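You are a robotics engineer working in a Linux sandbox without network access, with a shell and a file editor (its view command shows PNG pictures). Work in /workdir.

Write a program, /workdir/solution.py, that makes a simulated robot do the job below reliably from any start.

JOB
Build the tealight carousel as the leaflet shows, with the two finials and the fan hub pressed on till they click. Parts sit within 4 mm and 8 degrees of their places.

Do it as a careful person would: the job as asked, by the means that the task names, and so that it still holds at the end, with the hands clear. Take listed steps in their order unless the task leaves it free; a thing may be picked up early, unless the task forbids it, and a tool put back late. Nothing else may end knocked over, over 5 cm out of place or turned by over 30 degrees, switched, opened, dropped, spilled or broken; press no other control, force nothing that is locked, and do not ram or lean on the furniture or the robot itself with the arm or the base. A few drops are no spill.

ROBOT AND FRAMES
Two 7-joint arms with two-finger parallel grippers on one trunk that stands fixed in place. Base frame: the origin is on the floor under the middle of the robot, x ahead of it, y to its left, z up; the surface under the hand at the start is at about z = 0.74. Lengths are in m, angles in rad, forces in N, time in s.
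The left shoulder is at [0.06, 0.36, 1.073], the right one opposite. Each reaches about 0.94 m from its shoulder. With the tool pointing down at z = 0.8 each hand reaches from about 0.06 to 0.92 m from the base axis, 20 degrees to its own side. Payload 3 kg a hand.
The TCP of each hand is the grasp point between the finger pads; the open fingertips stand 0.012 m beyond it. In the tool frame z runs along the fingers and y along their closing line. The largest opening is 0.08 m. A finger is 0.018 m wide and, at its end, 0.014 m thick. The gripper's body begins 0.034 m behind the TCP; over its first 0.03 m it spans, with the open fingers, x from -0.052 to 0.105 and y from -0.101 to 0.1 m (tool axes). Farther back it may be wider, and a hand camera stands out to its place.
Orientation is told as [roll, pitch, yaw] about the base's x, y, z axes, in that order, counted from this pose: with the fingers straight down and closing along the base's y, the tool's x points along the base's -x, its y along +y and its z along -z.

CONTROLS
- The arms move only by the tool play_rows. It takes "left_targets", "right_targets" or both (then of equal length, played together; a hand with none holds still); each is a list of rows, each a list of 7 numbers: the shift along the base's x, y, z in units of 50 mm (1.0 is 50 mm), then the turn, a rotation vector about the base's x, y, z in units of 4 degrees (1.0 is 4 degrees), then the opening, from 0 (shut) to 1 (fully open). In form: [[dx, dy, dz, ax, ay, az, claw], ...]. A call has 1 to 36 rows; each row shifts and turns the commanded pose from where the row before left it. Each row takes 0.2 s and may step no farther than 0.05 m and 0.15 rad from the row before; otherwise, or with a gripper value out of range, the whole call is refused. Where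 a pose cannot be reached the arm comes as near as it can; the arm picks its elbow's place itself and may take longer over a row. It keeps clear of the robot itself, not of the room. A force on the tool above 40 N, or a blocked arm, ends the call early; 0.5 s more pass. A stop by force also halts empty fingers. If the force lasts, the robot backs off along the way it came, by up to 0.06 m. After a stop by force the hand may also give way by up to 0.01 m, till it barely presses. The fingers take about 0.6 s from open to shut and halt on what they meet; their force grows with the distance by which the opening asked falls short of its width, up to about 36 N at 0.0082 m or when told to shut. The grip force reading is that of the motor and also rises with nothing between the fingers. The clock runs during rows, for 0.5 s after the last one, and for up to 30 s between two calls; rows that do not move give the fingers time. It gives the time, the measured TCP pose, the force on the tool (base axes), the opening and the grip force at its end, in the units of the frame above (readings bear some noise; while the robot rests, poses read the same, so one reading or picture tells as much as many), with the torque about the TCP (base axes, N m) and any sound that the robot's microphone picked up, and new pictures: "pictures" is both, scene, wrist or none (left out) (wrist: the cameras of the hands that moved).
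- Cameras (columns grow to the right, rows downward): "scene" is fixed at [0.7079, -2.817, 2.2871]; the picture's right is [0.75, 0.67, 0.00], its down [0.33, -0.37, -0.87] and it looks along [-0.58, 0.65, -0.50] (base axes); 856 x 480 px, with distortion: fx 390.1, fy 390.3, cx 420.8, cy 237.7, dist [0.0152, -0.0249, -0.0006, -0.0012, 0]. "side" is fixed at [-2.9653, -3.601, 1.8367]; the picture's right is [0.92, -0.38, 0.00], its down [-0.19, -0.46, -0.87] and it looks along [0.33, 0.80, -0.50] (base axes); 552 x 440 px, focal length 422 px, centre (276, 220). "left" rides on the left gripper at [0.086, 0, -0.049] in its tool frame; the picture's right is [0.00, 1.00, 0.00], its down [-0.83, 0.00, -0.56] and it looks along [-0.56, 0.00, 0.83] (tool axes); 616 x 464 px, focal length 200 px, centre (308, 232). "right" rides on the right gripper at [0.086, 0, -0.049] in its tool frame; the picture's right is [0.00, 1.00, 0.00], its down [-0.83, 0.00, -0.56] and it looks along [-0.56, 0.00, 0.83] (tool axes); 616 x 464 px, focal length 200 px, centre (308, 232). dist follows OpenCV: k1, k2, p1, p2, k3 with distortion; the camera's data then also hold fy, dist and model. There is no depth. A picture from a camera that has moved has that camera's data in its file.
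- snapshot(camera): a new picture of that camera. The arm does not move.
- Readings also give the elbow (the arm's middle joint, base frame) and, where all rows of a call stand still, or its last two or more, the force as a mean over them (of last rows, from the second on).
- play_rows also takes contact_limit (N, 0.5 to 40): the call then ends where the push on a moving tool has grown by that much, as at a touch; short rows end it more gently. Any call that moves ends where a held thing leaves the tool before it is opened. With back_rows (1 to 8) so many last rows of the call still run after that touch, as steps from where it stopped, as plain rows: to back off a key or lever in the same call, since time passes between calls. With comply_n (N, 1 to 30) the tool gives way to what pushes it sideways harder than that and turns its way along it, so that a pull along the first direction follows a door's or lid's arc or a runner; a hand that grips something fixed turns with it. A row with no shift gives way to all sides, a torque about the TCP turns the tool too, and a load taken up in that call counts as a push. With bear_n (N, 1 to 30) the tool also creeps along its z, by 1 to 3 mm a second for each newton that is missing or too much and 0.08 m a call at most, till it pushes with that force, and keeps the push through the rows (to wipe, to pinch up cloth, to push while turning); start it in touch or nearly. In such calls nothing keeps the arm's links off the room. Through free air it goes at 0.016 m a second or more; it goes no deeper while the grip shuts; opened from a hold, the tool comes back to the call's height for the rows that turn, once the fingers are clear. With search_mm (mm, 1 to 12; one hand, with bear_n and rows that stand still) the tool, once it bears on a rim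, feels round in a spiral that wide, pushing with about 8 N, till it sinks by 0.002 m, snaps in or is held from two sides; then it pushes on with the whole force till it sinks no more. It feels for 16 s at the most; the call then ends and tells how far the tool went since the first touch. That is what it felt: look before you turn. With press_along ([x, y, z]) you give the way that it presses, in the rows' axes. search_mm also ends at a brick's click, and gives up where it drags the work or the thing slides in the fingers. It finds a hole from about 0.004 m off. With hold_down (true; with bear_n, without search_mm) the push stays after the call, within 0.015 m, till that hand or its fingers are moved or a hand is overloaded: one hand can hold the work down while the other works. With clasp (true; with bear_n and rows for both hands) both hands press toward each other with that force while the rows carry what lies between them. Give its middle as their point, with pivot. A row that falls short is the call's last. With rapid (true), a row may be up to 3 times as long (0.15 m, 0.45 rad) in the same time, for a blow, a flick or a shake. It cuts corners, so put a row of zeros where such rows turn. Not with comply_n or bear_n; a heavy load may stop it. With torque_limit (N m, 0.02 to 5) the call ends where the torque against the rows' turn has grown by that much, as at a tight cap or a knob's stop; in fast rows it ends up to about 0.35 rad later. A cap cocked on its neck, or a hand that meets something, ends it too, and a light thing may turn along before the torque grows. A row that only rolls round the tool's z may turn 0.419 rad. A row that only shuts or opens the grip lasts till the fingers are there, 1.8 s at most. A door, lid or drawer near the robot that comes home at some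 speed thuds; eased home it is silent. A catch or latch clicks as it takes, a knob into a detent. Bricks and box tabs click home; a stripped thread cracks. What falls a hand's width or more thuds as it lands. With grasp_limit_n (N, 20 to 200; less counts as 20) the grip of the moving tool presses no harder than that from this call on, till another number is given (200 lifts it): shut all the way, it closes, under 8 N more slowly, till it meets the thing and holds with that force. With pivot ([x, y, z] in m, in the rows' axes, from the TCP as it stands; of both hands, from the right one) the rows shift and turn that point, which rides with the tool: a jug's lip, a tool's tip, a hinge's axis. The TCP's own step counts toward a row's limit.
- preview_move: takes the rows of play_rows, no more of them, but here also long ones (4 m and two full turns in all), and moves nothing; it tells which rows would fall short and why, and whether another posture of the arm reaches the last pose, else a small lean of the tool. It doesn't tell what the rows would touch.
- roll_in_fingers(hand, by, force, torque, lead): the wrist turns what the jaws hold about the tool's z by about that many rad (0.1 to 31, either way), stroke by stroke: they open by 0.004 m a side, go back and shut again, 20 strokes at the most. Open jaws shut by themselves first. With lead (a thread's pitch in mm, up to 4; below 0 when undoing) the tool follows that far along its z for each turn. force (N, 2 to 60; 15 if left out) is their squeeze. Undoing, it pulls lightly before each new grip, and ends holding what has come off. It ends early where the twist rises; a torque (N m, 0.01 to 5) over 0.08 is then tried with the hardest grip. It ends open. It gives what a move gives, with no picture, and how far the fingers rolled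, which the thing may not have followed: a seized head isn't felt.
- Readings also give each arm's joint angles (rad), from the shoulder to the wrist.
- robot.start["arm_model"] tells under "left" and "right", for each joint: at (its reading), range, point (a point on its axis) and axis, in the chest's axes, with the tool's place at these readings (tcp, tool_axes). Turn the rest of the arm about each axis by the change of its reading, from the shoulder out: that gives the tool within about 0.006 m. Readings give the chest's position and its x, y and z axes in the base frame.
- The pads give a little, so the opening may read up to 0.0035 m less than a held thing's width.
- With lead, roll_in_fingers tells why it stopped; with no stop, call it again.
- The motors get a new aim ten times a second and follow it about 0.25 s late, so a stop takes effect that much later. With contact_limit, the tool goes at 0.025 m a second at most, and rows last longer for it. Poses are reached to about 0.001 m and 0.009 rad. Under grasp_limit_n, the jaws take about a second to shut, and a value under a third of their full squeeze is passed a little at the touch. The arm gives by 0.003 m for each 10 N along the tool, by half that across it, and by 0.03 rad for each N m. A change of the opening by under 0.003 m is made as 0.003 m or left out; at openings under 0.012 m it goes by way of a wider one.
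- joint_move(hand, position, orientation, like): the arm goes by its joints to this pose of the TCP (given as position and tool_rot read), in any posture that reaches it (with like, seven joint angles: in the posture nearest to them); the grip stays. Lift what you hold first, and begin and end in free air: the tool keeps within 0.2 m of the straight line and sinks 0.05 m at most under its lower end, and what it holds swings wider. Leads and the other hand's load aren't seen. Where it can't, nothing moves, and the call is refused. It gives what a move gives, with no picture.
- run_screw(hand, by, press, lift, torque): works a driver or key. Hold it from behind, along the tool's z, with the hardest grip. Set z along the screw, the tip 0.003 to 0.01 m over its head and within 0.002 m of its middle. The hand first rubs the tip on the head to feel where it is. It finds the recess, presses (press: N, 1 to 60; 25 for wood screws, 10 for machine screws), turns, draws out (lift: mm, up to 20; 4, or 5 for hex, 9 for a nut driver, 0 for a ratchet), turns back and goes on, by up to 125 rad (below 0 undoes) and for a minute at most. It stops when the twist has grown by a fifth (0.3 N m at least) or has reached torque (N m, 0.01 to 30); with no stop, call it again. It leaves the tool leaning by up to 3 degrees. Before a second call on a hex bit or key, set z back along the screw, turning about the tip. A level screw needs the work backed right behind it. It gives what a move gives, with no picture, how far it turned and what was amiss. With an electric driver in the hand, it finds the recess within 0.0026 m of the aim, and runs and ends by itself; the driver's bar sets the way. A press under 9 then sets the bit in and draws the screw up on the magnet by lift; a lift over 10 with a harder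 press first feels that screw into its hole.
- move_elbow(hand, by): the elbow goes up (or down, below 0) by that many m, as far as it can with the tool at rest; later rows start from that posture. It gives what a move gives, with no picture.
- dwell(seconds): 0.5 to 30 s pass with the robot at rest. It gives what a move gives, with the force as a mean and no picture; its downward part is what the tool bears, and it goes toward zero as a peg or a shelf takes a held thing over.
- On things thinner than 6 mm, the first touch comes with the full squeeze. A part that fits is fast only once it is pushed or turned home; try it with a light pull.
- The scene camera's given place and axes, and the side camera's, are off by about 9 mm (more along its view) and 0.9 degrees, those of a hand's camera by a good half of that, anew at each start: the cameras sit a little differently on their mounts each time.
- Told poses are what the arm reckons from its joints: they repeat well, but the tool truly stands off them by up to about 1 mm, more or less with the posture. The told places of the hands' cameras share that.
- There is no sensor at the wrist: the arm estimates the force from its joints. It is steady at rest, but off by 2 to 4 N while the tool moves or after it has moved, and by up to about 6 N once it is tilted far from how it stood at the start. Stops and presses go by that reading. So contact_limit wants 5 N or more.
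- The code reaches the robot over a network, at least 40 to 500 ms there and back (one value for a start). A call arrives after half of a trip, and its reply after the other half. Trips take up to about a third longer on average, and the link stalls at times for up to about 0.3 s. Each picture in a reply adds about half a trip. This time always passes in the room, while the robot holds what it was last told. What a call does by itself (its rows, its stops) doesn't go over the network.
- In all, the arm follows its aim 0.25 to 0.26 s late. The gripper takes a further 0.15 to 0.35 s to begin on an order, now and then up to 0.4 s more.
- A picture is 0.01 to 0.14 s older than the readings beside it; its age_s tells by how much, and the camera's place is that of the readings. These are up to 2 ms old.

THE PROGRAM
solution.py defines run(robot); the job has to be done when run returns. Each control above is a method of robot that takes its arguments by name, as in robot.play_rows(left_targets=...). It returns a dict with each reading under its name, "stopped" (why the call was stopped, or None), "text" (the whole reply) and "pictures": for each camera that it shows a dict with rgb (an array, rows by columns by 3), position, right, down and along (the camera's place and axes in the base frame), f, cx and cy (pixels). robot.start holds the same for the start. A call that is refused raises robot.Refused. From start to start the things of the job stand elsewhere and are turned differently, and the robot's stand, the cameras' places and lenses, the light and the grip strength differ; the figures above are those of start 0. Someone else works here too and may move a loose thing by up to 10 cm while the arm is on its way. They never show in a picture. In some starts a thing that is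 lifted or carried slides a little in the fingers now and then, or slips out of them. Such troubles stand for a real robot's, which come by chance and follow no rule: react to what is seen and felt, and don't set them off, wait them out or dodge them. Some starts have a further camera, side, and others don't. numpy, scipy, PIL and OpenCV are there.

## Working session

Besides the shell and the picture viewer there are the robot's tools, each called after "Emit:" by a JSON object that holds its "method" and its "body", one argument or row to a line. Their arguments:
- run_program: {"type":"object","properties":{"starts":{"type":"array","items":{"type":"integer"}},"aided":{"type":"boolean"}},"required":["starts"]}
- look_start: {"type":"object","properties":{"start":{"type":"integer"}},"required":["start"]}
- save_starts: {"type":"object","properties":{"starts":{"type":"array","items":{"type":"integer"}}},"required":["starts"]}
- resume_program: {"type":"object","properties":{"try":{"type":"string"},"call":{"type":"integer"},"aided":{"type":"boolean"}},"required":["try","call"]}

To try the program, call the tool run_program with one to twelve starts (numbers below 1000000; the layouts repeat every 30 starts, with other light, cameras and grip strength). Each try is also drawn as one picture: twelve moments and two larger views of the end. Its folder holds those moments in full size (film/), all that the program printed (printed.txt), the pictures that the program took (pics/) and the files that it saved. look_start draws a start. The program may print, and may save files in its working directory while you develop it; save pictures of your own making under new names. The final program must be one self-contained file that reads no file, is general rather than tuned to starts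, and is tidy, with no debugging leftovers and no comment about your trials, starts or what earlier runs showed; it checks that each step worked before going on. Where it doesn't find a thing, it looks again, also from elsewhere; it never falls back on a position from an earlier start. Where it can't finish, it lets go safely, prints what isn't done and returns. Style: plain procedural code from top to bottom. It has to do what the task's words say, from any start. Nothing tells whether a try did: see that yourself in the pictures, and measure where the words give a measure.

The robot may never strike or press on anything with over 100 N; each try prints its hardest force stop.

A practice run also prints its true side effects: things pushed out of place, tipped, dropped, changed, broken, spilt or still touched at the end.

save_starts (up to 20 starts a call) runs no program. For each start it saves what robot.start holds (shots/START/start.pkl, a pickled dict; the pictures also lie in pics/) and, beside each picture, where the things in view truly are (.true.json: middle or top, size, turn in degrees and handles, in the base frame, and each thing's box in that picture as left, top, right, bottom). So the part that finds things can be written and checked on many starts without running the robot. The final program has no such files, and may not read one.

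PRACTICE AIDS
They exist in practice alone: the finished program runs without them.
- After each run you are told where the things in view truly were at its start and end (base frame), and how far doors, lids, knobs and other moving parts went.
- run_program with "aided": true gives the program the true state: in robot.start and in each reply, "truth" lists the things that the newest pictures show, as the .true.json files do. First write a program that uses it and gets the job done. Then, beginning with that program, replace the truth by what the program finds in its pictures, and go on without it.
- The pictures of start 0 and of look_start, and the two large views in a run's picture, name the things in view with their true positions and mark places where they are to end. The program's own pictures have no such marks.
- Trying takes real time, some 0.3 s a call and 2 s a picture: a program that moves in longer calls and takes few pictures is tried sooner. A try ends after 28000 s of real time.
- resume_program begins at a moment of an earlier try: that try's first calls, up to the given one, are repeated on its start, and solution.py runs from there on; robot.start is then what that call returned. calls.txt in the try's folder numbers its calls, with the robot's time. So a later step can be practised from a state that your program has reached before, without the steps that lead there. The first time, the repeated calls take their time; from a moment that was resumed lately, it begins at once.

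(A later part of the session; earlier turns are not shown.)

```bash
cd /workdir && ls && wc -l src/*.py && cat build.py && cat x/common.py && cat x/drop.py && cat v/drops.txt
```

```text
__pycache__
ba.py
build.py
cal0_left_cam.pkl
cal0_left_mix.pkl
cal0_left_tool.pkl
cal0_right_cam.pkl
cal0_right_mix.pkl
cal0_right_tool.pkl
cs.py
dev.py
ds.py
ed.py
geo.py
lib0.py
m1.py
m2.py
mont.py
nv.py
pics
rs.py
runs
rv.py
shape.py
shots
solution.py
src
start0
sv.py
t1.py
t10.py
t11.py
t12.py
t13.py
t14.py
t15.py
t16.py
t17.py
t18.py
t19.py
t2.py
t20.py
t21.py
t22.py
t23.py
t24.py
t25.py
t26.py
t27.py
t28.py
t29.py
t3.py
t30.py
t31.py
t32.py
t33.py
t34.py
t4.py
t5.py
t6.py
t7.py
t8.py
t9.py
truth.py
v
vw.py
x
   99 src/a_geometry.py
   93 src/b_parts.py
  357 src/c_vision.py
   79 src/d_motion.py
  190 src/e_room.py
  135 src/e_things.py
  231 src/f_survey.py
  137 src/g_grasp.py
  271 src/h_job.py
 1592 total
#!/usr/bin/env python3
# build.py final | dev [extra files] | resume RUN CALL [extra files]
import sys,glob,pickle,base64
text=''.join(open(f).read() for f in sorted(glob.glob('/workdir/src/[a-y]_*.py')))
mode=sys.argv[1]; extra=sys.argv[2:]
if mode=='final':
    text=''.join(l for l in text.splitlines(True) if '#DEV' not in l)
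else:
    resume=None
    if mode=='resume':
        run,call=extra[:2]; extra=extra[2:]
        resume=(int(call),base64.b64encode(pickle.load(open(f'/workdir/runs/{run}/state.pkl','rb'))['checks'][int(call)]).decode())
    text+=''.join(open(f).read() for f in extra)+open('/workdir/x/common.py').read()+f'RESUME = {resume!r}\n'
open('/workdir/solution.py','w').write(text.rstrip()+'\n')


import pickle, base64, copy, time, traceback
LOG, SHOTS, CHECKS, VIEWS = [], [], {}, []
NOTES = open("notes.txt", "w")
OFFSET = [0]
FAULT = globals().get("FAULT")
T0 = time.time()
def note(*a):
    print(*[np.round(x, 4).tolist() if isinstance(x, np.ndarray) else x for x in a], file=NOTES, flush=True)
def say(*a):
    note("SAY", *a); print(*a)
class Spy:
    def __init__(self, robot):
        self.robot = robot; self.start = robot.start; self.Refused = robot.Refused
    def __getattr__(self, name):
        def call(**k):
            try:
                r = (name == "play_rows" and FAULT and FAULT(self.robot, k)) or getattr(self.robot, name)(**k)
            except self.Refused as e:
                note("  refused", name, e); raise
            if name in ("play_rows", "joint_move", "move_elbow"):
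                h = "left" if "left_targets" in k or k.get("hand") == "left" else "right"
                extra = {a: b for a, b in r.items() if not a.startswith(("left_", "right_", "chest")) and "allow a turn" not in a and "head pan" not in a and "stops so far" not in a and a not in ("time", "stopped", "text", "pictures", "truth", "head pan tilt")}
                note("  #%d" % (len(LOG) + 1 + OFFSET[0]), name[0], h[0], len(k.get(h + "_targets", [])), {a: b for a, b in k.items() if "targets" not in a and a != "pictures"} or "",
                     "t=%.1f" % r["time"], r[h + "_position"], np.degrees(r[h + "_tool_rot"]).round(1), "F", np.array(r[h + "_ft_force"]).round(1), "w", r[h + "_width"], r[h + "_grip_force"], r["stopped"] or "", extra or "", r[h + "_elbow"] if name == "move_elbow" else "", "PIC%d" % len(VIEWS) if r.get("pictures") else "")
            elif "fall short" in r.get("text", ""):
                note("  preview", r["text"][:300].replace("\n", " "))
            LOG.append({**r, "pictures": {c: {a: b for a, b in p.items() if a != "rgb"} for c, p in r.get("pictures", {}).items()}})
            return r
        return call
plain_view = make_view
def make_view(*a):
    view = plain_view(*a)
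    view["index"] = len(VIEWS)
    VIEWS.append(len(LOG) - 1)
    return view
def record(tag, thing, views, pose, good):
    things = copy.deepcopy((STATE["things"], ARMS))
    SHOTS.append(dict(tag=tag, call=len(LOG) + OFFSET[0], thing=[k for k, t in enumerate(STATE["things"]) if t is thing], kind=thing["kind"], views=[v["index"] for v in views], pose=pose, good=good, state=things))
class Enough(Exception):
    pass
def checkpoint(tag):
    n = len(LOG) + OFFSET[0]
    if tag not in globals().get("ONLY", STEPS):
        raise Enough()
    note("CHECKPOINT", n, tag, "real %.0f" % (time.time() - T0))
    CHECKS[n] = pickle.dumps((ARMS, {k: v for k, v in STATE.items() if k not in ("robot", "views", "reply")}))
plain_stock = take_stock
def take_stock():
    if not RESUME:
        return plain_stock()
    arms, state = pickle.loads(base64.b64decode(RESUME[1]))
    OFFSET[0] = RESUME[0]
    ARMS.update(arms); STATE.update(state)
    return True
plain_run = run
def run(robot):
    try:
        plain_run(Spy(robot))
    except Enough:
        say("enough")
    except Exception:
        note(traceback.format_exc()); print(traceback.format_exc()[-600:])
    finally:
        pickle.dump(LOG, open("log.pkl", "wb"))
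        pickle.dump(dict(shots=SHOTS, checks=CHECKS, things=STATE["things"], arms=ARMS), open("state.pkl", "wb"))


DROP = dict(dice=None, kinds=None)
DROP_KINDS, DROP_COUNT = ["tealight", "turntable", "beam", "hub"], 4
def FAULT(robot, k):
    h = "left" if "left_targets" in k else "right"
    rows, held = k[h + "_targets"], ARMS[h]["held"]
    if DROP["dice"] is None:
        DROP["dice"] = np.random.default_rng(int(robot.start["pictures"]["left"]["rgb"].sum()) if robot.start.get("pictures") else 1)
        DROP["kinds"] = list(DROP["dice"].permutation(DROP_KINDS)[:DROP_COUNT])
        say("will drop", [str(x) for x in DROP["kinds"]])
    if not held or held["kind"] not in DROP["kinds"] or len(rows) < 10 or len(k) > 2 or not holding(h):
        return None
    DROP["kinds"].remove(held["kind"])
    n = int(DROP["dice"].integers(1, min(14, len(rows) - 1)))
    rows = [list(r) for r in rows[:n + 3]]
    for r in rows[n:]:
        r[6] = min(1.0, (held["width"] + 0.012) / 0.08)
    robot.play_rows(**{h + "_targets": rows}, pictures="none")
    r = dict(robot.play_rows(**{h + "_targets": [[0] * 6 + [0.0]] * 3}, pictures="none"))
    r["stopped"] = "forced drop"
    say("dropped", held["kind"], "at call", len(LOG) + OFFSET[0], np.round(r[h + "_position"], 3), r[h + "_width"])
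    return r
025_start120:96:tealight
025_start121:96:tealight
025_start121:266:turntable
025_start121:462:beam
025_start122:96:tealight
025_start122:263:turntable
025_start123:96:tealight
025_start123:370:turntable
025_start123:565:beam
025_start123:706:hub
025_start124:96:tealight
025_start124:268:turntable
025_start124:491:beam
025_start124:607:hub
025_start125:116:tealight
025_start125:361:turntable
025_start125:564:beam
025_start126:116:tealight
025_start127:96:tealight
025_start127:267:turntable
025_start127:474:beam
025_start127:611:hub
025_start128:96:tealight
025_start128:235:turntable
025_start128:442:beam
025_start128:619:hub
025_start129:96:tealight
025_start129:274:turntable
025_start129:469:beam
025_start129:586:hub
025_start130:97:tealight
025_start130:310:turntable
025_start130:523:beam
025_start131:96:tealight
025_start131:267:turntable
025_start131:472:beam
```

```bash
cd /workdir && cat src/h_job.py
```

```text
# ---------------------------------------------------------------- building

# The pins that stand out of the beam and take the parts that click, in those parts' frames.
PINS = {"finial": dict(pieces=[("beech", turned((3.9, 1), (3.9, 7), (3.1, 8)))], holes=[]),
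        "hub": dict(pieces=[("brass", turned((2.7, -16), (2.7, 7), (1.9, 8)))], holes=[])}
# The beam and the vanes hide their places, which are therefore looked at from both sides.
SIDE_LOOKS = {"beam": [0.045, -0.045], "vane": [0.075, -0.075]}
SETBACKS = 15


def holding(hand):
    held = ARMS[hand]["held"]
    return held is not None and abs(STATE["reply"][hand + "_width"] + 0.001 - held["width"]) < 0.003


def inspect(hand, view):
    """Measures how the held part lies in the fingers, in which it may slide, swing or come square. Tells if it could."""
    held, tool = ARMS[hand]["held"], view["tool"]
    plumb = tool @ frame(pitch=np.degrees(np.arctan2(-tool[2, 0], -tool[2, 2])))
    skew = np.degrees(held["hold"][1, 2] * np.cross([0, 1, 0], held["hold"][:3, 2]))
    holds = [held["hold"]] + [nudged(np.eye(4), np.r_[0, 0, 0, skew]) @ held["hold"]] * int(norm(skew) > 4)
    starts = [plumb @ frame(slide * MM * UP, pitch=swing) @ inv(plumb) @ tool @ hold
              for hold in holds for slide in (0, 7, 14, -7, -14) for swing in (0, 11, -11, 22, -22)]
    pose, good = best_fit([view], bare(PARTS[held["kind"]]), starts, [0.3, 1, 4, max(norm(skew) / 3, 1), 8, 1], plumb)
    note("inspect", held["kind"], round(good, 2), (step_between(held["hold"], inv(tool) @ pose) / [MM, MM, MM, 1, 1, 1]).round(1))  #DEV
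    record("inspect", held, [view], pose, good)  #DEV
    if good > 0.3:
        held.update(hold=inv(tool) @ pose, pose=pose)
    return good > 0.3 and holding(hand)


def let_go(hand):
    """Opens the fingers and takes them up and off the part."""
    held = ARMS[hand]["held"]
    held["pose"] = tool_now(hand) @ held["hold"]
    grip(hand, max(opening_for(held["kind"]), min(STATE["reply"][hand + "_width"] + 0.01, 0.08)))
    ARMS[hand]["held"] = None
    move(hand, raised(aim_of(hand), 0.035), stride=0.006)


def reach_for(hand, thing, grasp):
    """Looks at a part from close by and lowers the fingers to this pose on it. Tells if it is there and they got there."""
    tool = thing["pose"] @ grasp
    views = look_from(hand, tool @ frame([-0.07, 0.02, -0.06])) + look_from(hand, raised(tool, 0.04))
    if not views or not locate(thing, views):
        return False
    tool = thing["pose"] @ grasp
    if not travel(hand, raised(tool, 0.03)) or move(hand, tool, stride=0.005, contact_limit=7)["stopped"]:
        note("pick blocked")  #DEV
        move(hand, raised(aim_of(hand), 0.04), stride=0.01)
        return False
    return True


def pick(hand, thing, grasp):
    """Takes a part out of where it lies. Tells if it is in the hand."""
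    kind = thing["kind"]
    ARMS[hand]["opening"] = opening_for(kind)
    if not reach_for(hand, thing, grasp):
        return False
    hold = inv(grasp)
    hold[[0, 2], 3] = (inv(tool_now(hand)) @ thing["pose"])[[0, 2], 3]
    thing.update(hold=hold, width=round(GRIPS[kind][1] * MM, 3))
    ARMS[hand]["held"] = thing
    grip(hand, 0)
    if holding(hand):
        move(hand, raised(aim_of(hand), min(entry_of(kind), 0.014) + 0.008), stride=0.004)
    if not holding(hand):
        let_go(hand)
    return holding(hand)


def press(hand, force, rows, **options):
    """Pushes the held part down. Tells if it clicked."""
    heard = play(hand, [aim_of(hand)] * rows, bear_n=force, press_along=[0, 0, -1], **options).get("heard", "")
    return "snap" in heard or "click" in heard


def insert(hand, goal):
    """Lowers the held part into its place and presses it home. Tells if it got there."""
    kind = ARMS[hand]["held"]["kind"]
    deep_enough = goal[2, 3] + (0.0045 if kind in PINS else 0.0025)
    clicked = press(hand, 10, 30 if kind == "beam" else 18)
    note("inserted", kind, (tool_now(hand)[:3, 3] - goal[:3, 3]) / MM)  #DEV
    if holding(hand) and not clicked and tool_now(hand)[2, 3] > deep_enough:
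        clicked = press(hand, 10, 10, search_mm=3)
        note("felt", (tool_now(hand)[:3, 3] - goal[:3, 3]) / MM)  #DEV
    if not holding(hand) or not clicked and tool_now(hand)[2, 3] > deep_enough:
        return False
    if kind in PINS and not (clicked or any(press(hand, force, 12) for force in (15, 20, 25, 30, 30))):
        print("No click was heard from the", kind)
    return True


def sight_place(kind, host, spot, views):
    """Measures where the held part has to go; None if what it goes on is not there."""
    if kind in PINS:
        beam = known("beam")[0]
        place = host["pose"] @ spot
        place = frame(place[:3, 3] if host is beam else beam["pose"][:3, 3] + 29 * MM * UP, heading(place[:, 0]))
        views = unhidden(views, beam, *known("pillar"), *known("turntable"))
        pose, good = fit(views, PINS[kind], place, [2, 2, 0, 0, 0, 0], (7, 4, 3, 2))
        note("pin", round(good, 2), (pose[:3, 3] - place[:3, 3]) / MM)  #DEV
        record("pin", ARMS[views[-1]["hand"]]["held"], views, pose, good)  #DEV
        if good > 0.4 and apart(pose, place) < 0.004:
            return pose
        return place if in_place(beam, views) else None
    if kind != "beam":
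        return host["pose"] @ spot if locate(host, views) else None
    if not all([locate(thing, views) for thing in known("pillar") + known("turntable")]):
        return None
    first, second = (apply(pillar["pose"], 112 * MM * UP) for pillar in known("pillar"))
    yaw = heading((host["pose"] @ spot)[:, 0])
    note("pins", first, second, "tip", apply(known("turntable")[0]["pose"], 0.13 * UP), norm(first - second))  #DEV
    return frame((first + second) / 2 - 17 * MM * UP, yaw + wrapped(heading(second - first) - yaw, 180))


def put(hand, host, spot):
    """Fits the held part at a spot on its host and lets go of it. Tells if it went in."""
    thing, place, views = ARMS[hand]["held"], host["pose"] @ spot, []
    kind, entry = thing["kind"], entry_of(thing["kind"])
    for aside in SIDE_LOOKS.get(kind, [0.04]):
        if holding(hand):
            views += look_from(hand, raised(place, entry) @ inv(thing["hold"]) @ frame([-0.04, aside, -0.035]))
    for above in (0.03, 0.007):
        if not (holding(hand) and travel(hand, raised(place, entry + above) @ inv(thing["hold"]))):
            return False
        views.append(view_here(hand))
        place = sight_place(kind, host, spot, views) if inspect(hand, views[-1]) else None
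        if place is None:
            return False
    goal = place @ inv(thing["hold"])
    if kind == "beam":
        tip = apply(known("turntable")[0]["pose"], 0.13 * UP)
        move(hand, shifted(goal, np.r_[(tip - place[:3, 3])[:2], entry + 0.003]), stride=0.01, still=1)
        move(hand, raised(goal, 0.022), stride=0.003, contact_limit=8)
    else:
        move(hand, raised(goal, entry + 0.003), stride=0.01, still=1)
    note("over", (step_between(goal, tool_now(hand)) / [MM, MM, MM, 1, 1, 1]).round(1))  #DEV
    if not (holding(hand) and insert(hand, goal)):
        move(hand, raised(aim_of(hand), entry + 0.015), stride=0.004)
        return False
    let_go(hand)
    thing.update(host=host, pose=host["pose"] @ spot if kind in ("beam", "pillar") else place)
    return True


def set_down(hand, *places):
    """Lowers the held part till it touches, at the first of these places that the hand gets to, and lets go of it."""
    held = ARMS[hand]["held"]
    for place in places:
        if holding(hand) and travel(hand, raised(place, 0.03) @ inv(held["hold"])):
            inspect(hand, view_here(hand))
            break
    if holding(hand):
        down = (place @ inv(held["hold"]))[2, 3] - aim_of(hand)[2, 3] - 0.002
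        move(hand, raised(aim_of(hand), down), stride=0.004, contact_limit=6)
    let_go(hand)


def carry_over(hand, thing, grasp, target):
    """Takes a part to its target. Tells if it then sits in its place on the carousel."""
    host, tool = target["host"], thing["pose"] @ grasp
    if not pick(hand, thing, grasp):
        UNREACHABLE[hand].append(tool)
        return False
    source = thing["pose"]
    if host is None:
        set_down(hand, target["pose"], source)
        return False
    spot = inv(host["pose"]) @ target["pose"]
    for _ in range(3):
        if put(hand, host, spot):
            return (thing["kind"] in PINS or in_place(thing, [view_here(hand)])
                    or in_place(thing, look_round(middle_of(thing))))
        if not holding(hand):
            break
        look_round(known("base")[0]["pose"][:3, 3])
    else:
        UNREACHABLE[hand].append(tool)
    set_down(hand, source)
    return False


def way_out(thing):
    """A short, clear slide of a part, no nearer to the table's edge; if possible to where it can be grasped."""
    kind, pose = thing["kind"], thing["pose"]
    steps = [length * toward(angle) for length in (0.02, 0.045) for angle in np.random.permutation(12) * 30]
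    steps = [step for step in steps if (step[0] > -0.001 or pose[0, 3] > 0.47) and all(
        gap(solid_of(kind), shifted(pose, share * step + 0.003 * UP), others(thing)) > 0.001 for share in (0.3, 0.6, 1))]
    for step in steps:
        thing["pose"] = shifted(pose, step)
        choice = choose(thing, free_places(kind) + spare_places(thing), 0)
        thing["pose"] = pose
        if choice:
            return step
    return steps[0] if steps else None


def drag(thing):
    """Slides or tips a part that no grasp will take, with the shut fingers on its top."""
    step, points = way_out(thing), apply(thing["pose"], solid_of(thing["kind"])["points"])
    top = points[points[:, 2] > points[:, 2].max() - 0.001].mean(axis=0)
    tools = np.array([frame(top + 0.003 * UP, yaw, lean) @ FINGERS_DOWN @ frame([0, 0, -0.0127])
                      for yaw in range(0, 360, 15) for lean in (0, 15, -15, 28, -28, 40, -40)])
    for hand in sorted(HANDS, key=lambda each: norm(top - SHOULDERS[each])) if step is not None else ():
        costs = strains(hand, tools) + [crowding(shifted(tool, step), 0, others(thing)) for tool in tools]
        best = easiest(tools, costs, np.inf, 0, others(thing))[0]
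        ARMS[hand]["opening"] = 0
        if best is not None and reach_for(hand, thing, inv(thing["pose"]) @ tools[best]):
            say("drag", thing["kind"], "at call", len(LOG) + OFFSET[0], step.round(3))  #DEV
            press(hand, 6, 8)
            move(hand, shifted(aim_of(hand), 1.15 * step), stride=0.002, bear_n=6, press_along=[0, 0, -1])
            move(hand, raised(aim_of(hand), 0.04), stride=0.01)
            return


def next_move(kind):
    """The part to take next and the plan for it: to its place if possible, else to where it can be taken anew."""
    loose = sorted((thing for thing in known(kind) if not thing["host"]), key=lambda thing: tilt(thing["pose"]) // 10)
    for roll, direct, thing in product(ROLLS, (True, False), loose):
        choice = plan(thing, free_places(kind) if direct else spare_places(thing), roll)
        if choice:
            return thing, choice
    return None, None


def wanting():
    """The kinds of which not all are in their places, in the leaflet's order."""
    return [kind for kind in STEPS if sum(bool(thing["host"]) for thing in known(kind)) < KIT[kind][0]]


def build():
    """Fits part after part in the leaflet's order. After a setback it finds the part anew and goes on from there."""
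    for kind in STEPS:
        setbacks = 0
        while kind in wanting():
            if setbacks >= SETBACKS:
                return
            checkpoint(kind)  #DEV
            thing, choice = next_move(kind)
            if choice is None:
                setbacks += SETBACKS // 3
                for poses in UNREACHABLE.values():
                    poses.clear()
                loose = [thing for thing in known(kind) if not thing["host"]]
                for thing in loose[:1]:
                    drag(thing)
                    STATE["things"] = others(thing)
                search(middle_of((loose + known("base"))[0]), [kind])
                continue
            hand, thing["pose"], grasp, target = choice
            if not carry_over(hand, thing, grasp, target):
                setbacks += 1
                say("setback", kind, "at call", len(LOG) + OFFSET[0], "shunt" if target["host"] is None else "")  #DEV
                STATE["things"] = others(thing)
                search(middle_of(thing), [kind])


def run(robot):
    STATE.update(robot=robot, reply=robot.start)
    try:
        if take_stock():
            build()
    except robot.Refused as refusal:
        print("The robot refused a move:", refusal)
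    for hand in HANDS:
        if ARMS[hand]["held"]:
            set_down(hand, *(place["pose"] for place in spare_places(ARMS[hand]["held"])[:1]), ARMS[hand]["held"]["pose"])
        park(hand)
    print("Not done: " + ", ".join(wanting()) if wanting() else "The carousel is built.")
```

```bash
cd /workdir && cat src/a_geometry.py src/b_parts.py src/d_motion.py
```

```text
"""Builds the tealight carousel in the leaflet's order with the two hand cameras.

Poses are 4 x 4 matrices in the base frame, lengths are in metres and angles in
degrees. The shapes of the parts and of the hand are written in millimetres.
"""
from functools import lru_cache
from itertools import product
from operator import itemgetter

import cv2
import numpy as np
from numpy.linalg import inv, norm
from scipy.optimize import least_squares
from scipy.spatial import ConvexHull
from scipy.spatial.distance import cdist
from scipy.spatial.transform import Rotation

MM = 0.001
HANDS = ("left", "right")
UP = np.array([0.0, 0.0, 1.0])


# ---------------------------------------------------------------- geometry

def frame(position=(0, 0, 0), yaw=0.0, pitch=0.0, roll=0.0):
    pose = np.eye(4)
    pose[:3, :3] = Rotation.from_euler("xyz", [roll, pitch, yaw], degrees=True).as_matrix()
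    pose[:3, 3] = position
    return pose


def apply(pose, points):
    return np.asarray(points, float) @ pose[:3, :3].T + pose[:3, 3]


def shifted(pose, by):
    result = pose.copy()
    result[..., :3, 3] += by
    return result


def raised(pose, by):
    return shifted(pose, by * UP)


def nudged(pose, step):
    """The pose shifted by step[:3] and turned about its own origin by the rotation vector step[3:]."""
    result = pose.copy()
    result[:3, :3] = Rotation.from_rotvec(step[3:], degrees=True).as_matrix() @ pose[:3, :3]
    result[:3, 3] += step[:3]
    return result


def step_between(start, end):
    turn = Rotation.from_matrix(end[:3, :3] @ start[:3, :3].T).as_rotvec(degrees=True)
    return np.r_[end[:3, 3] - start[:3, 3], turn]


def heading(vector):
    return np.degrees(np.arctan2(vector[..., 1], vector[..., 0]))


def toward(angle):
    return np.array([np.cos(np.radians(angle)), np.sin(np.radians(angle)), 0.0])


def wrapped(angle, period=360.0):
    return (angle + period / 2) % period - period / 2


def tilt(pose):
    return np.degrees(np.arccos(np.clip(pose[..., 2, 2], -1, 1)))


def apart(a, b):
    """Horizontal distance between two poses."""
    return norm(a[:2, 3] - b[:2, 3])


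def ring(radius, z):
    angle = np.linspace(0, 2 * np.pi, int(24 + radius), endpoint=False)
    return MM * np.c_[radius * np.cos(angle), radius * np.sin(angle), np.full(len(angle), z)]


def turned(*profile):
    """Corners of a convex turned piece, given as (radius, height) pairs."""
    return np.vstack([ring(radius, z) for radius, z in profile])


def block(xs, ys, zs):
    return MM * np.array([[x, y, z] for x in xs for y in ys for z in zs], float)


def border(half_x, half_y, z):
    """Points round a rectangle."""
    steps = np.linspace(-0.9, 0.9, 7)
    return np.vstack([block(half_x * steps, (-half_y, half_y), [z]), block((-half_x, half_x), half_y * steps, [z])])


# ---------------------------------------------------------------- the parts

# Colours after white balance: log red/green, log blue/green, tolerance, least and most brightness.
COLOURS = {
    "brown": (0.43, -0.43, 0.15, 0, 9), "pine": (0.16, -0.33, 0.12, 0, 9), "beech": (0.25, -0.44, 0.15, 0, 9),
    "red": (1.05, -0.08, 0.45, 0, 9), "green": (-0.62, -0.55, 0.29, 0, 9), "blue": (-0.35, 0.55, 0.37, 0, 9),
    "brass": (0.28, -0.90, 0.42, 0, 9), "wax": (0.055, -0.135, 0.07, 0.35, 9), "metal": (0.0, 0.0, 0.12, 0, 9),
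    "paper": (0.035, -0.075, 0.08, 0.55, 9), "grey": (0.0, -0.02, 0.08, 0.15, 0.85),
}
PILLAR_SPOTS = [frame([x * MM, 0, 0]) for x in (-80, 80)]
TEALIGHT_SPOTS = [frame(MM * (75 * toward(angle) - 7 * UP)) for angle in (50, 130, 230, 310)]
TREE_SPOTS = [frame(MM * (31 * toward(angle) + 14.5 * UP)) for angle in (30, 150, 270)]
VANE_SPOTS = [frame(MM * (21 * toward(angle) + 25.5 * UP), angle) for angle in range(0, 360, 60)]
BLADE = np.vstack([block([x], (-y, y), (-1.1, 1.1)) for x, y in ((25, 5), (47, 16), (85, 21), (93, 15), (96, 0.1))])
BLADE_SPOT = frame([0, 0, 6 * MM], roll=25)
SHEET = frame(pitch=-60)

# Each thing: its convex pieces with their colours (None: mostly hidden, as a peg in its hole), the outlines of its
# holes, and after how many degrees round its upright axis it looks the same (0: always). Flat things also give points
# just inside and outside their face.
PARTS = {
    "base": dict(
        pieces=[("brown", turned((100, -20), (100, -1.5), (98.5, 0)))], period=180,
        holes=[ring(3.0, -1)] + [apply(spot, ring(5.0, -1)) for spot in PILLAR_SPOTS],
        inside=np.vstack([ring(90, 0)[::4], ring(45, 0)[::8]]), outside=ring(112, -10)[::5]),
    "tray": dict(
        pieces=[("grey", block((-150, 150), (-130, 130), (-18, 0)))], period=180, holes=[],
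        inside=border(142, 122, 0), outside=border(162, 142, -9)),
    "rack": dict(
        pieces=[("grey", block((-150, 150), (-130, 130), (-18, 0))), (None, block((-140, 140), (1, 17), (0, 16)))],
        period=360, holes=[], inside=border(142, 122, 0), outside=border(162, 142, -9)),
    "leaflet": dict(
        pieces=[("paper", apply(SHEET, block((5, 305), (-211, 211), (-2, 0)))),
                (None, np.vstack([block((8, 205), (-211, 211), [0]), block([160], (-211, 211), [255])]))],
        period=360, holes=[],
        inside=apply(SHEET, np.vstack([block([12], range(-200, 201, 25), [0]),
                                       block(range(30, 300, 30), (-204, 204), [0])])),
        outside=np.vstack([block([-8], range(-200, 201, 25), [0]),
                           apply(SHEET, block(range(20, 150, 20), (-222, 222), [0]))])),
    "tealight": dict(
        pieces=[("metal", turned((18.9, 0), (18.9, 15)))], period=0, holes=[],
        faces=[("wax", ring(18.7, 15), 1), ("metal", ring(18.4, 0), -1)], shows="wax", facing=1, spot=ring(4, 0)[::7],
        inside=np.vstack([ring(16, 15)[::3], ring(8, 15)[::8]]), outside=ring(23, 15)[::4]),
    "turntable": dict(
        pieces=[("pine", turned((46.5, 3), (47.6, 4), (47.6, 13.5), (46.5, 14.5))),
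                ("brass", turned((2.7, 14.5), (2.7, 131), (1.9, 132))),
                (None, turned((2.7, -14), (2.7, 3)))],
        holes=[apply(spot, ring(3.5, -1)) for spot in TREE_SPOTS], period=120, peg="brass"),
    "tree": dict(
        pieces=[("green", turned((11.6, 8.7), (11.6, 16.3), (9, 23))),
                ("green", turned((9.5, 23), (9.5, 27), (5.8, 34))),
                ("green", turned((6.6, 34), (0.3, 47.5))),
                ("beech", turned((7.3, 0), (7.3, 8.7))), (None, turned((3.4, -8), (3.4, 0)))],
        holes=[], period=0, peg="beech"),
    "pillar": dict(
        pieces=[("beech", turned((7.4, 19), (8.6, 35), (8.6, 62), (7.8, 74))),
                ("beech", turned((8.7, 0), (8.7, 9.3), (7, 13))),
                ("beech", turned((7, 13), (8.9, 16.5), (7.4, 20))),
                ("beech", turned((7.8, 74), (8.9, 79.5), (7, 83))),
                ("beech", turned((7, 83), (8.8, 87), (8.8, 95))),
                ("beech", turned((3.9, 95), (3.9, 114), (3.1, 115))),
                (None, turned((4.8, -14), (4.8, 0)))],
        holes=[], period=0, peg="beech"),
    "beam": dict(
        pieces=[("brown", np.vstack([block((-93, 93), (-11.9, 11.9), (1.4, 10.6)),
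                                     block((-91.6, 91.6), (-10.5, 10.5), (0, 12))]))],
        holes=[ring(3.5, 10.3)] + [apply(spot, ring(4.4, 10.3)) for spot in PILLAR_SPOTS], period=180),
    "finial": dict(
        pieces=[("blue", turned((7.5, 0), (7.5, 9.6))),
                ("blue", turned((6.4, 9.6), (6.4, 14.3), (4.3, 18.4), (0.3, 21.9)))],
        holes=[], period=0),
    "hub": dict(
        pieces=[("red", turned((28.3, 10), (29.1, 10.8), (29.1, 24.7), (28.3, 25.5))),
                ("red", turned((11, 0), (11.8, 0.8), (11.8, 10)))],
        holes=[apply(spot, block((-4.7, 4.7), (-3.1, 3.1), [-0.6])) for spot in VANE_SPOTS], period=60),
    "vane": dict(
        pieces=[("pine", apply(BLADE_SPOT, BLADE)),
                ("pine", block((-6.1, 35), (-5, 5), (0, 11.7))),
                (None, block((-4.5, 4.5), (-2.8, 2.8), (-10.3, 0)))],
        holes=[], period=360, peg="pine",
        inside=np.vstack([block(range(-3, 50, 8), [0], [6]), apply(BLADE_SPOT, block((52, 70, 88), (-13, 0, 13), [0]))]),
        outside=np.vstack([block((-2, 10, 22), (-15, 15), [6]), block((-15, 104), (-6, 0, 6), [6])])),
}
# A tealight that lies on its face is as grey as the table and shows only by the edge of its bottom.
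UNDERSIDE = dict(PARTS["tealight"], shows="edge", facing=-1, spot=ring(18.9, 0)[::3], inside=ring(18.9, 0)[::2],
                 outside=np.vstack([ring(12, 0), ring(27, 0)])[::4])


def bare(part):
    """The part with its peg in sight."""
    return dict(part, pieces=[(colour or part["peg"], corners) for colour, corners in part["pieces"]])


# ---------------------------------------------------------------- moving

SHOULDERS = {"left": np.array([0.06, 0.36, 1.073]), "right": np.array([0.06, -0.36, 1.073])}
WRIST_MIDDLE = {"left": -45.0, "right": 45.0}
ROW_UNITS = np.array([0.05] * 3 + [4.0] * 3)
ARMS = {hand: dict(mount=np.zeros(6), white=np.full(3, 0.6), opening=0.08, held=None) for hand in HANDS}
STATE = dict(robot=None, reply=None, hand=None, aim=None, table=0.74, things=[])


def tool_now(hand):
    return tool_of(STATE["reply"], hand)


def aim_of(hand):
    """The commanded pose; that of a hand that has been idle is where it stands."""
    return STATE["aim"] if STATE["hand"] == hand else tool_now(hand)


def coordinates(hand, tool):
    """x, y, z, yaw, pitch and roll of a tool pose, the yaw counted as the wrist's last joint would turn."""
    roll, pitch, yaw = Rotation.from_matrix((tool @ FINGERS_DOWN)[:3, :3]).as_euler("xyz", degrees=True)
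    middle = heading(tool[:3, 3] - SHOULDERS[hand]) + WRIST_MIDDLE[hand]
    return np.r_[tool[:3, 3], middle + wrapped(yaw - middle), pitch, roll]


def between(hand, start, end, stride, turn=8.0):
    """Tool poses from start to end, at most so far apart and turned so far against each other."""
    start, end = coordinates(hand, start), coordinates(hand, end)
    count = np.ceil(max(norm((end - start)[:3]) / stride, np.abs(end - start)[3:].sum() / turn, 1))
    return [frame(each[:3], *each[3:]) @ FINGERS_DOWN for each in np.linspace(start, end, int(count) + 1)[1:]]


def rows_along(hand, poses):
    claw = float(np.clip(ARMS[hand]["opening"] / 0.08, 0, 1))
    return [(step_between(start, end) / ROW_UNITS).tolist() + [claw]
            for start, end in zip([aim_of(hand)] + poses, poses)]


def play(hand, poses, pictures="none", **options):
    """Moves the tool through the poses, one a row unless they lie too far apart. Gives the last reply."""
    poses = [each for start, end in zip([aim_of(hand)] + poses, poses) for each in between(hand, start, end, 0.048, 8.4)]
    for first in range(0, len(poses), 36):
        part = poses[first:first + 36]
        reply = STATE["robot"].play_rows(**{hand + "_targets": rows_along(hand, part)}, **options,
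                                         pictures=pictures if first + 36 >= len(poses) else "none")
        aim, tool = part[-1], tool_of(reply, hand)
        if reply["stopped"]:
            line = np.vstack([np.linspace(start[:3, 3], end[:3, 3], 20)
                              for start, end in zip([aim_of(hand)] + part, part)])
            nearest = np.argmin(norm(line - tool[:3, 3], axis=1))
            aim = shifted(part[nearest // 20], line[nearest] - part[nearest // 20][:3, 3])
        error = step_between(aim, tool)
        aim = nudged(aim, error * (1 if norm(error[:3]) > 1.3 * MM or norm(error[3:]) > 0.7 else 0.3))
        STATE.update(reply=reply, hand=hand, aim=aim)
        if reply["stopped"] or norm(step_between(part[-1], tool)[:3]) > 0.01:
            break
    return reply


def move(hand, *goals, stride=0.04, still=0, **options):
    """Moves the tool in straight lines through the goals."""
    poses = [aim_of(hand)]
    for goal in goals:
        poses += between(hand, poses[-1], goal, stride)
    return play(hand, poses[1:] + poses[-1:] * still, **options)


def grip(hand, opening):
    """Sets the fingers' opening and gives the one they reach."""
    ARMS[hand]["opening"] = opening
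    return play(hand, [aim_of(hand)] * 2)[hand + "_width"]


def view_here(hand):
    """Lets the hand come to rest and takes a view."""
    reply = play(hand, [aim_of(hand)] * 2, pictures="wrist")
    return make_view(reply, reply["pictures"][hand], hand, ARMS[hand]["mount"], ARMS[hand]["white"])
```

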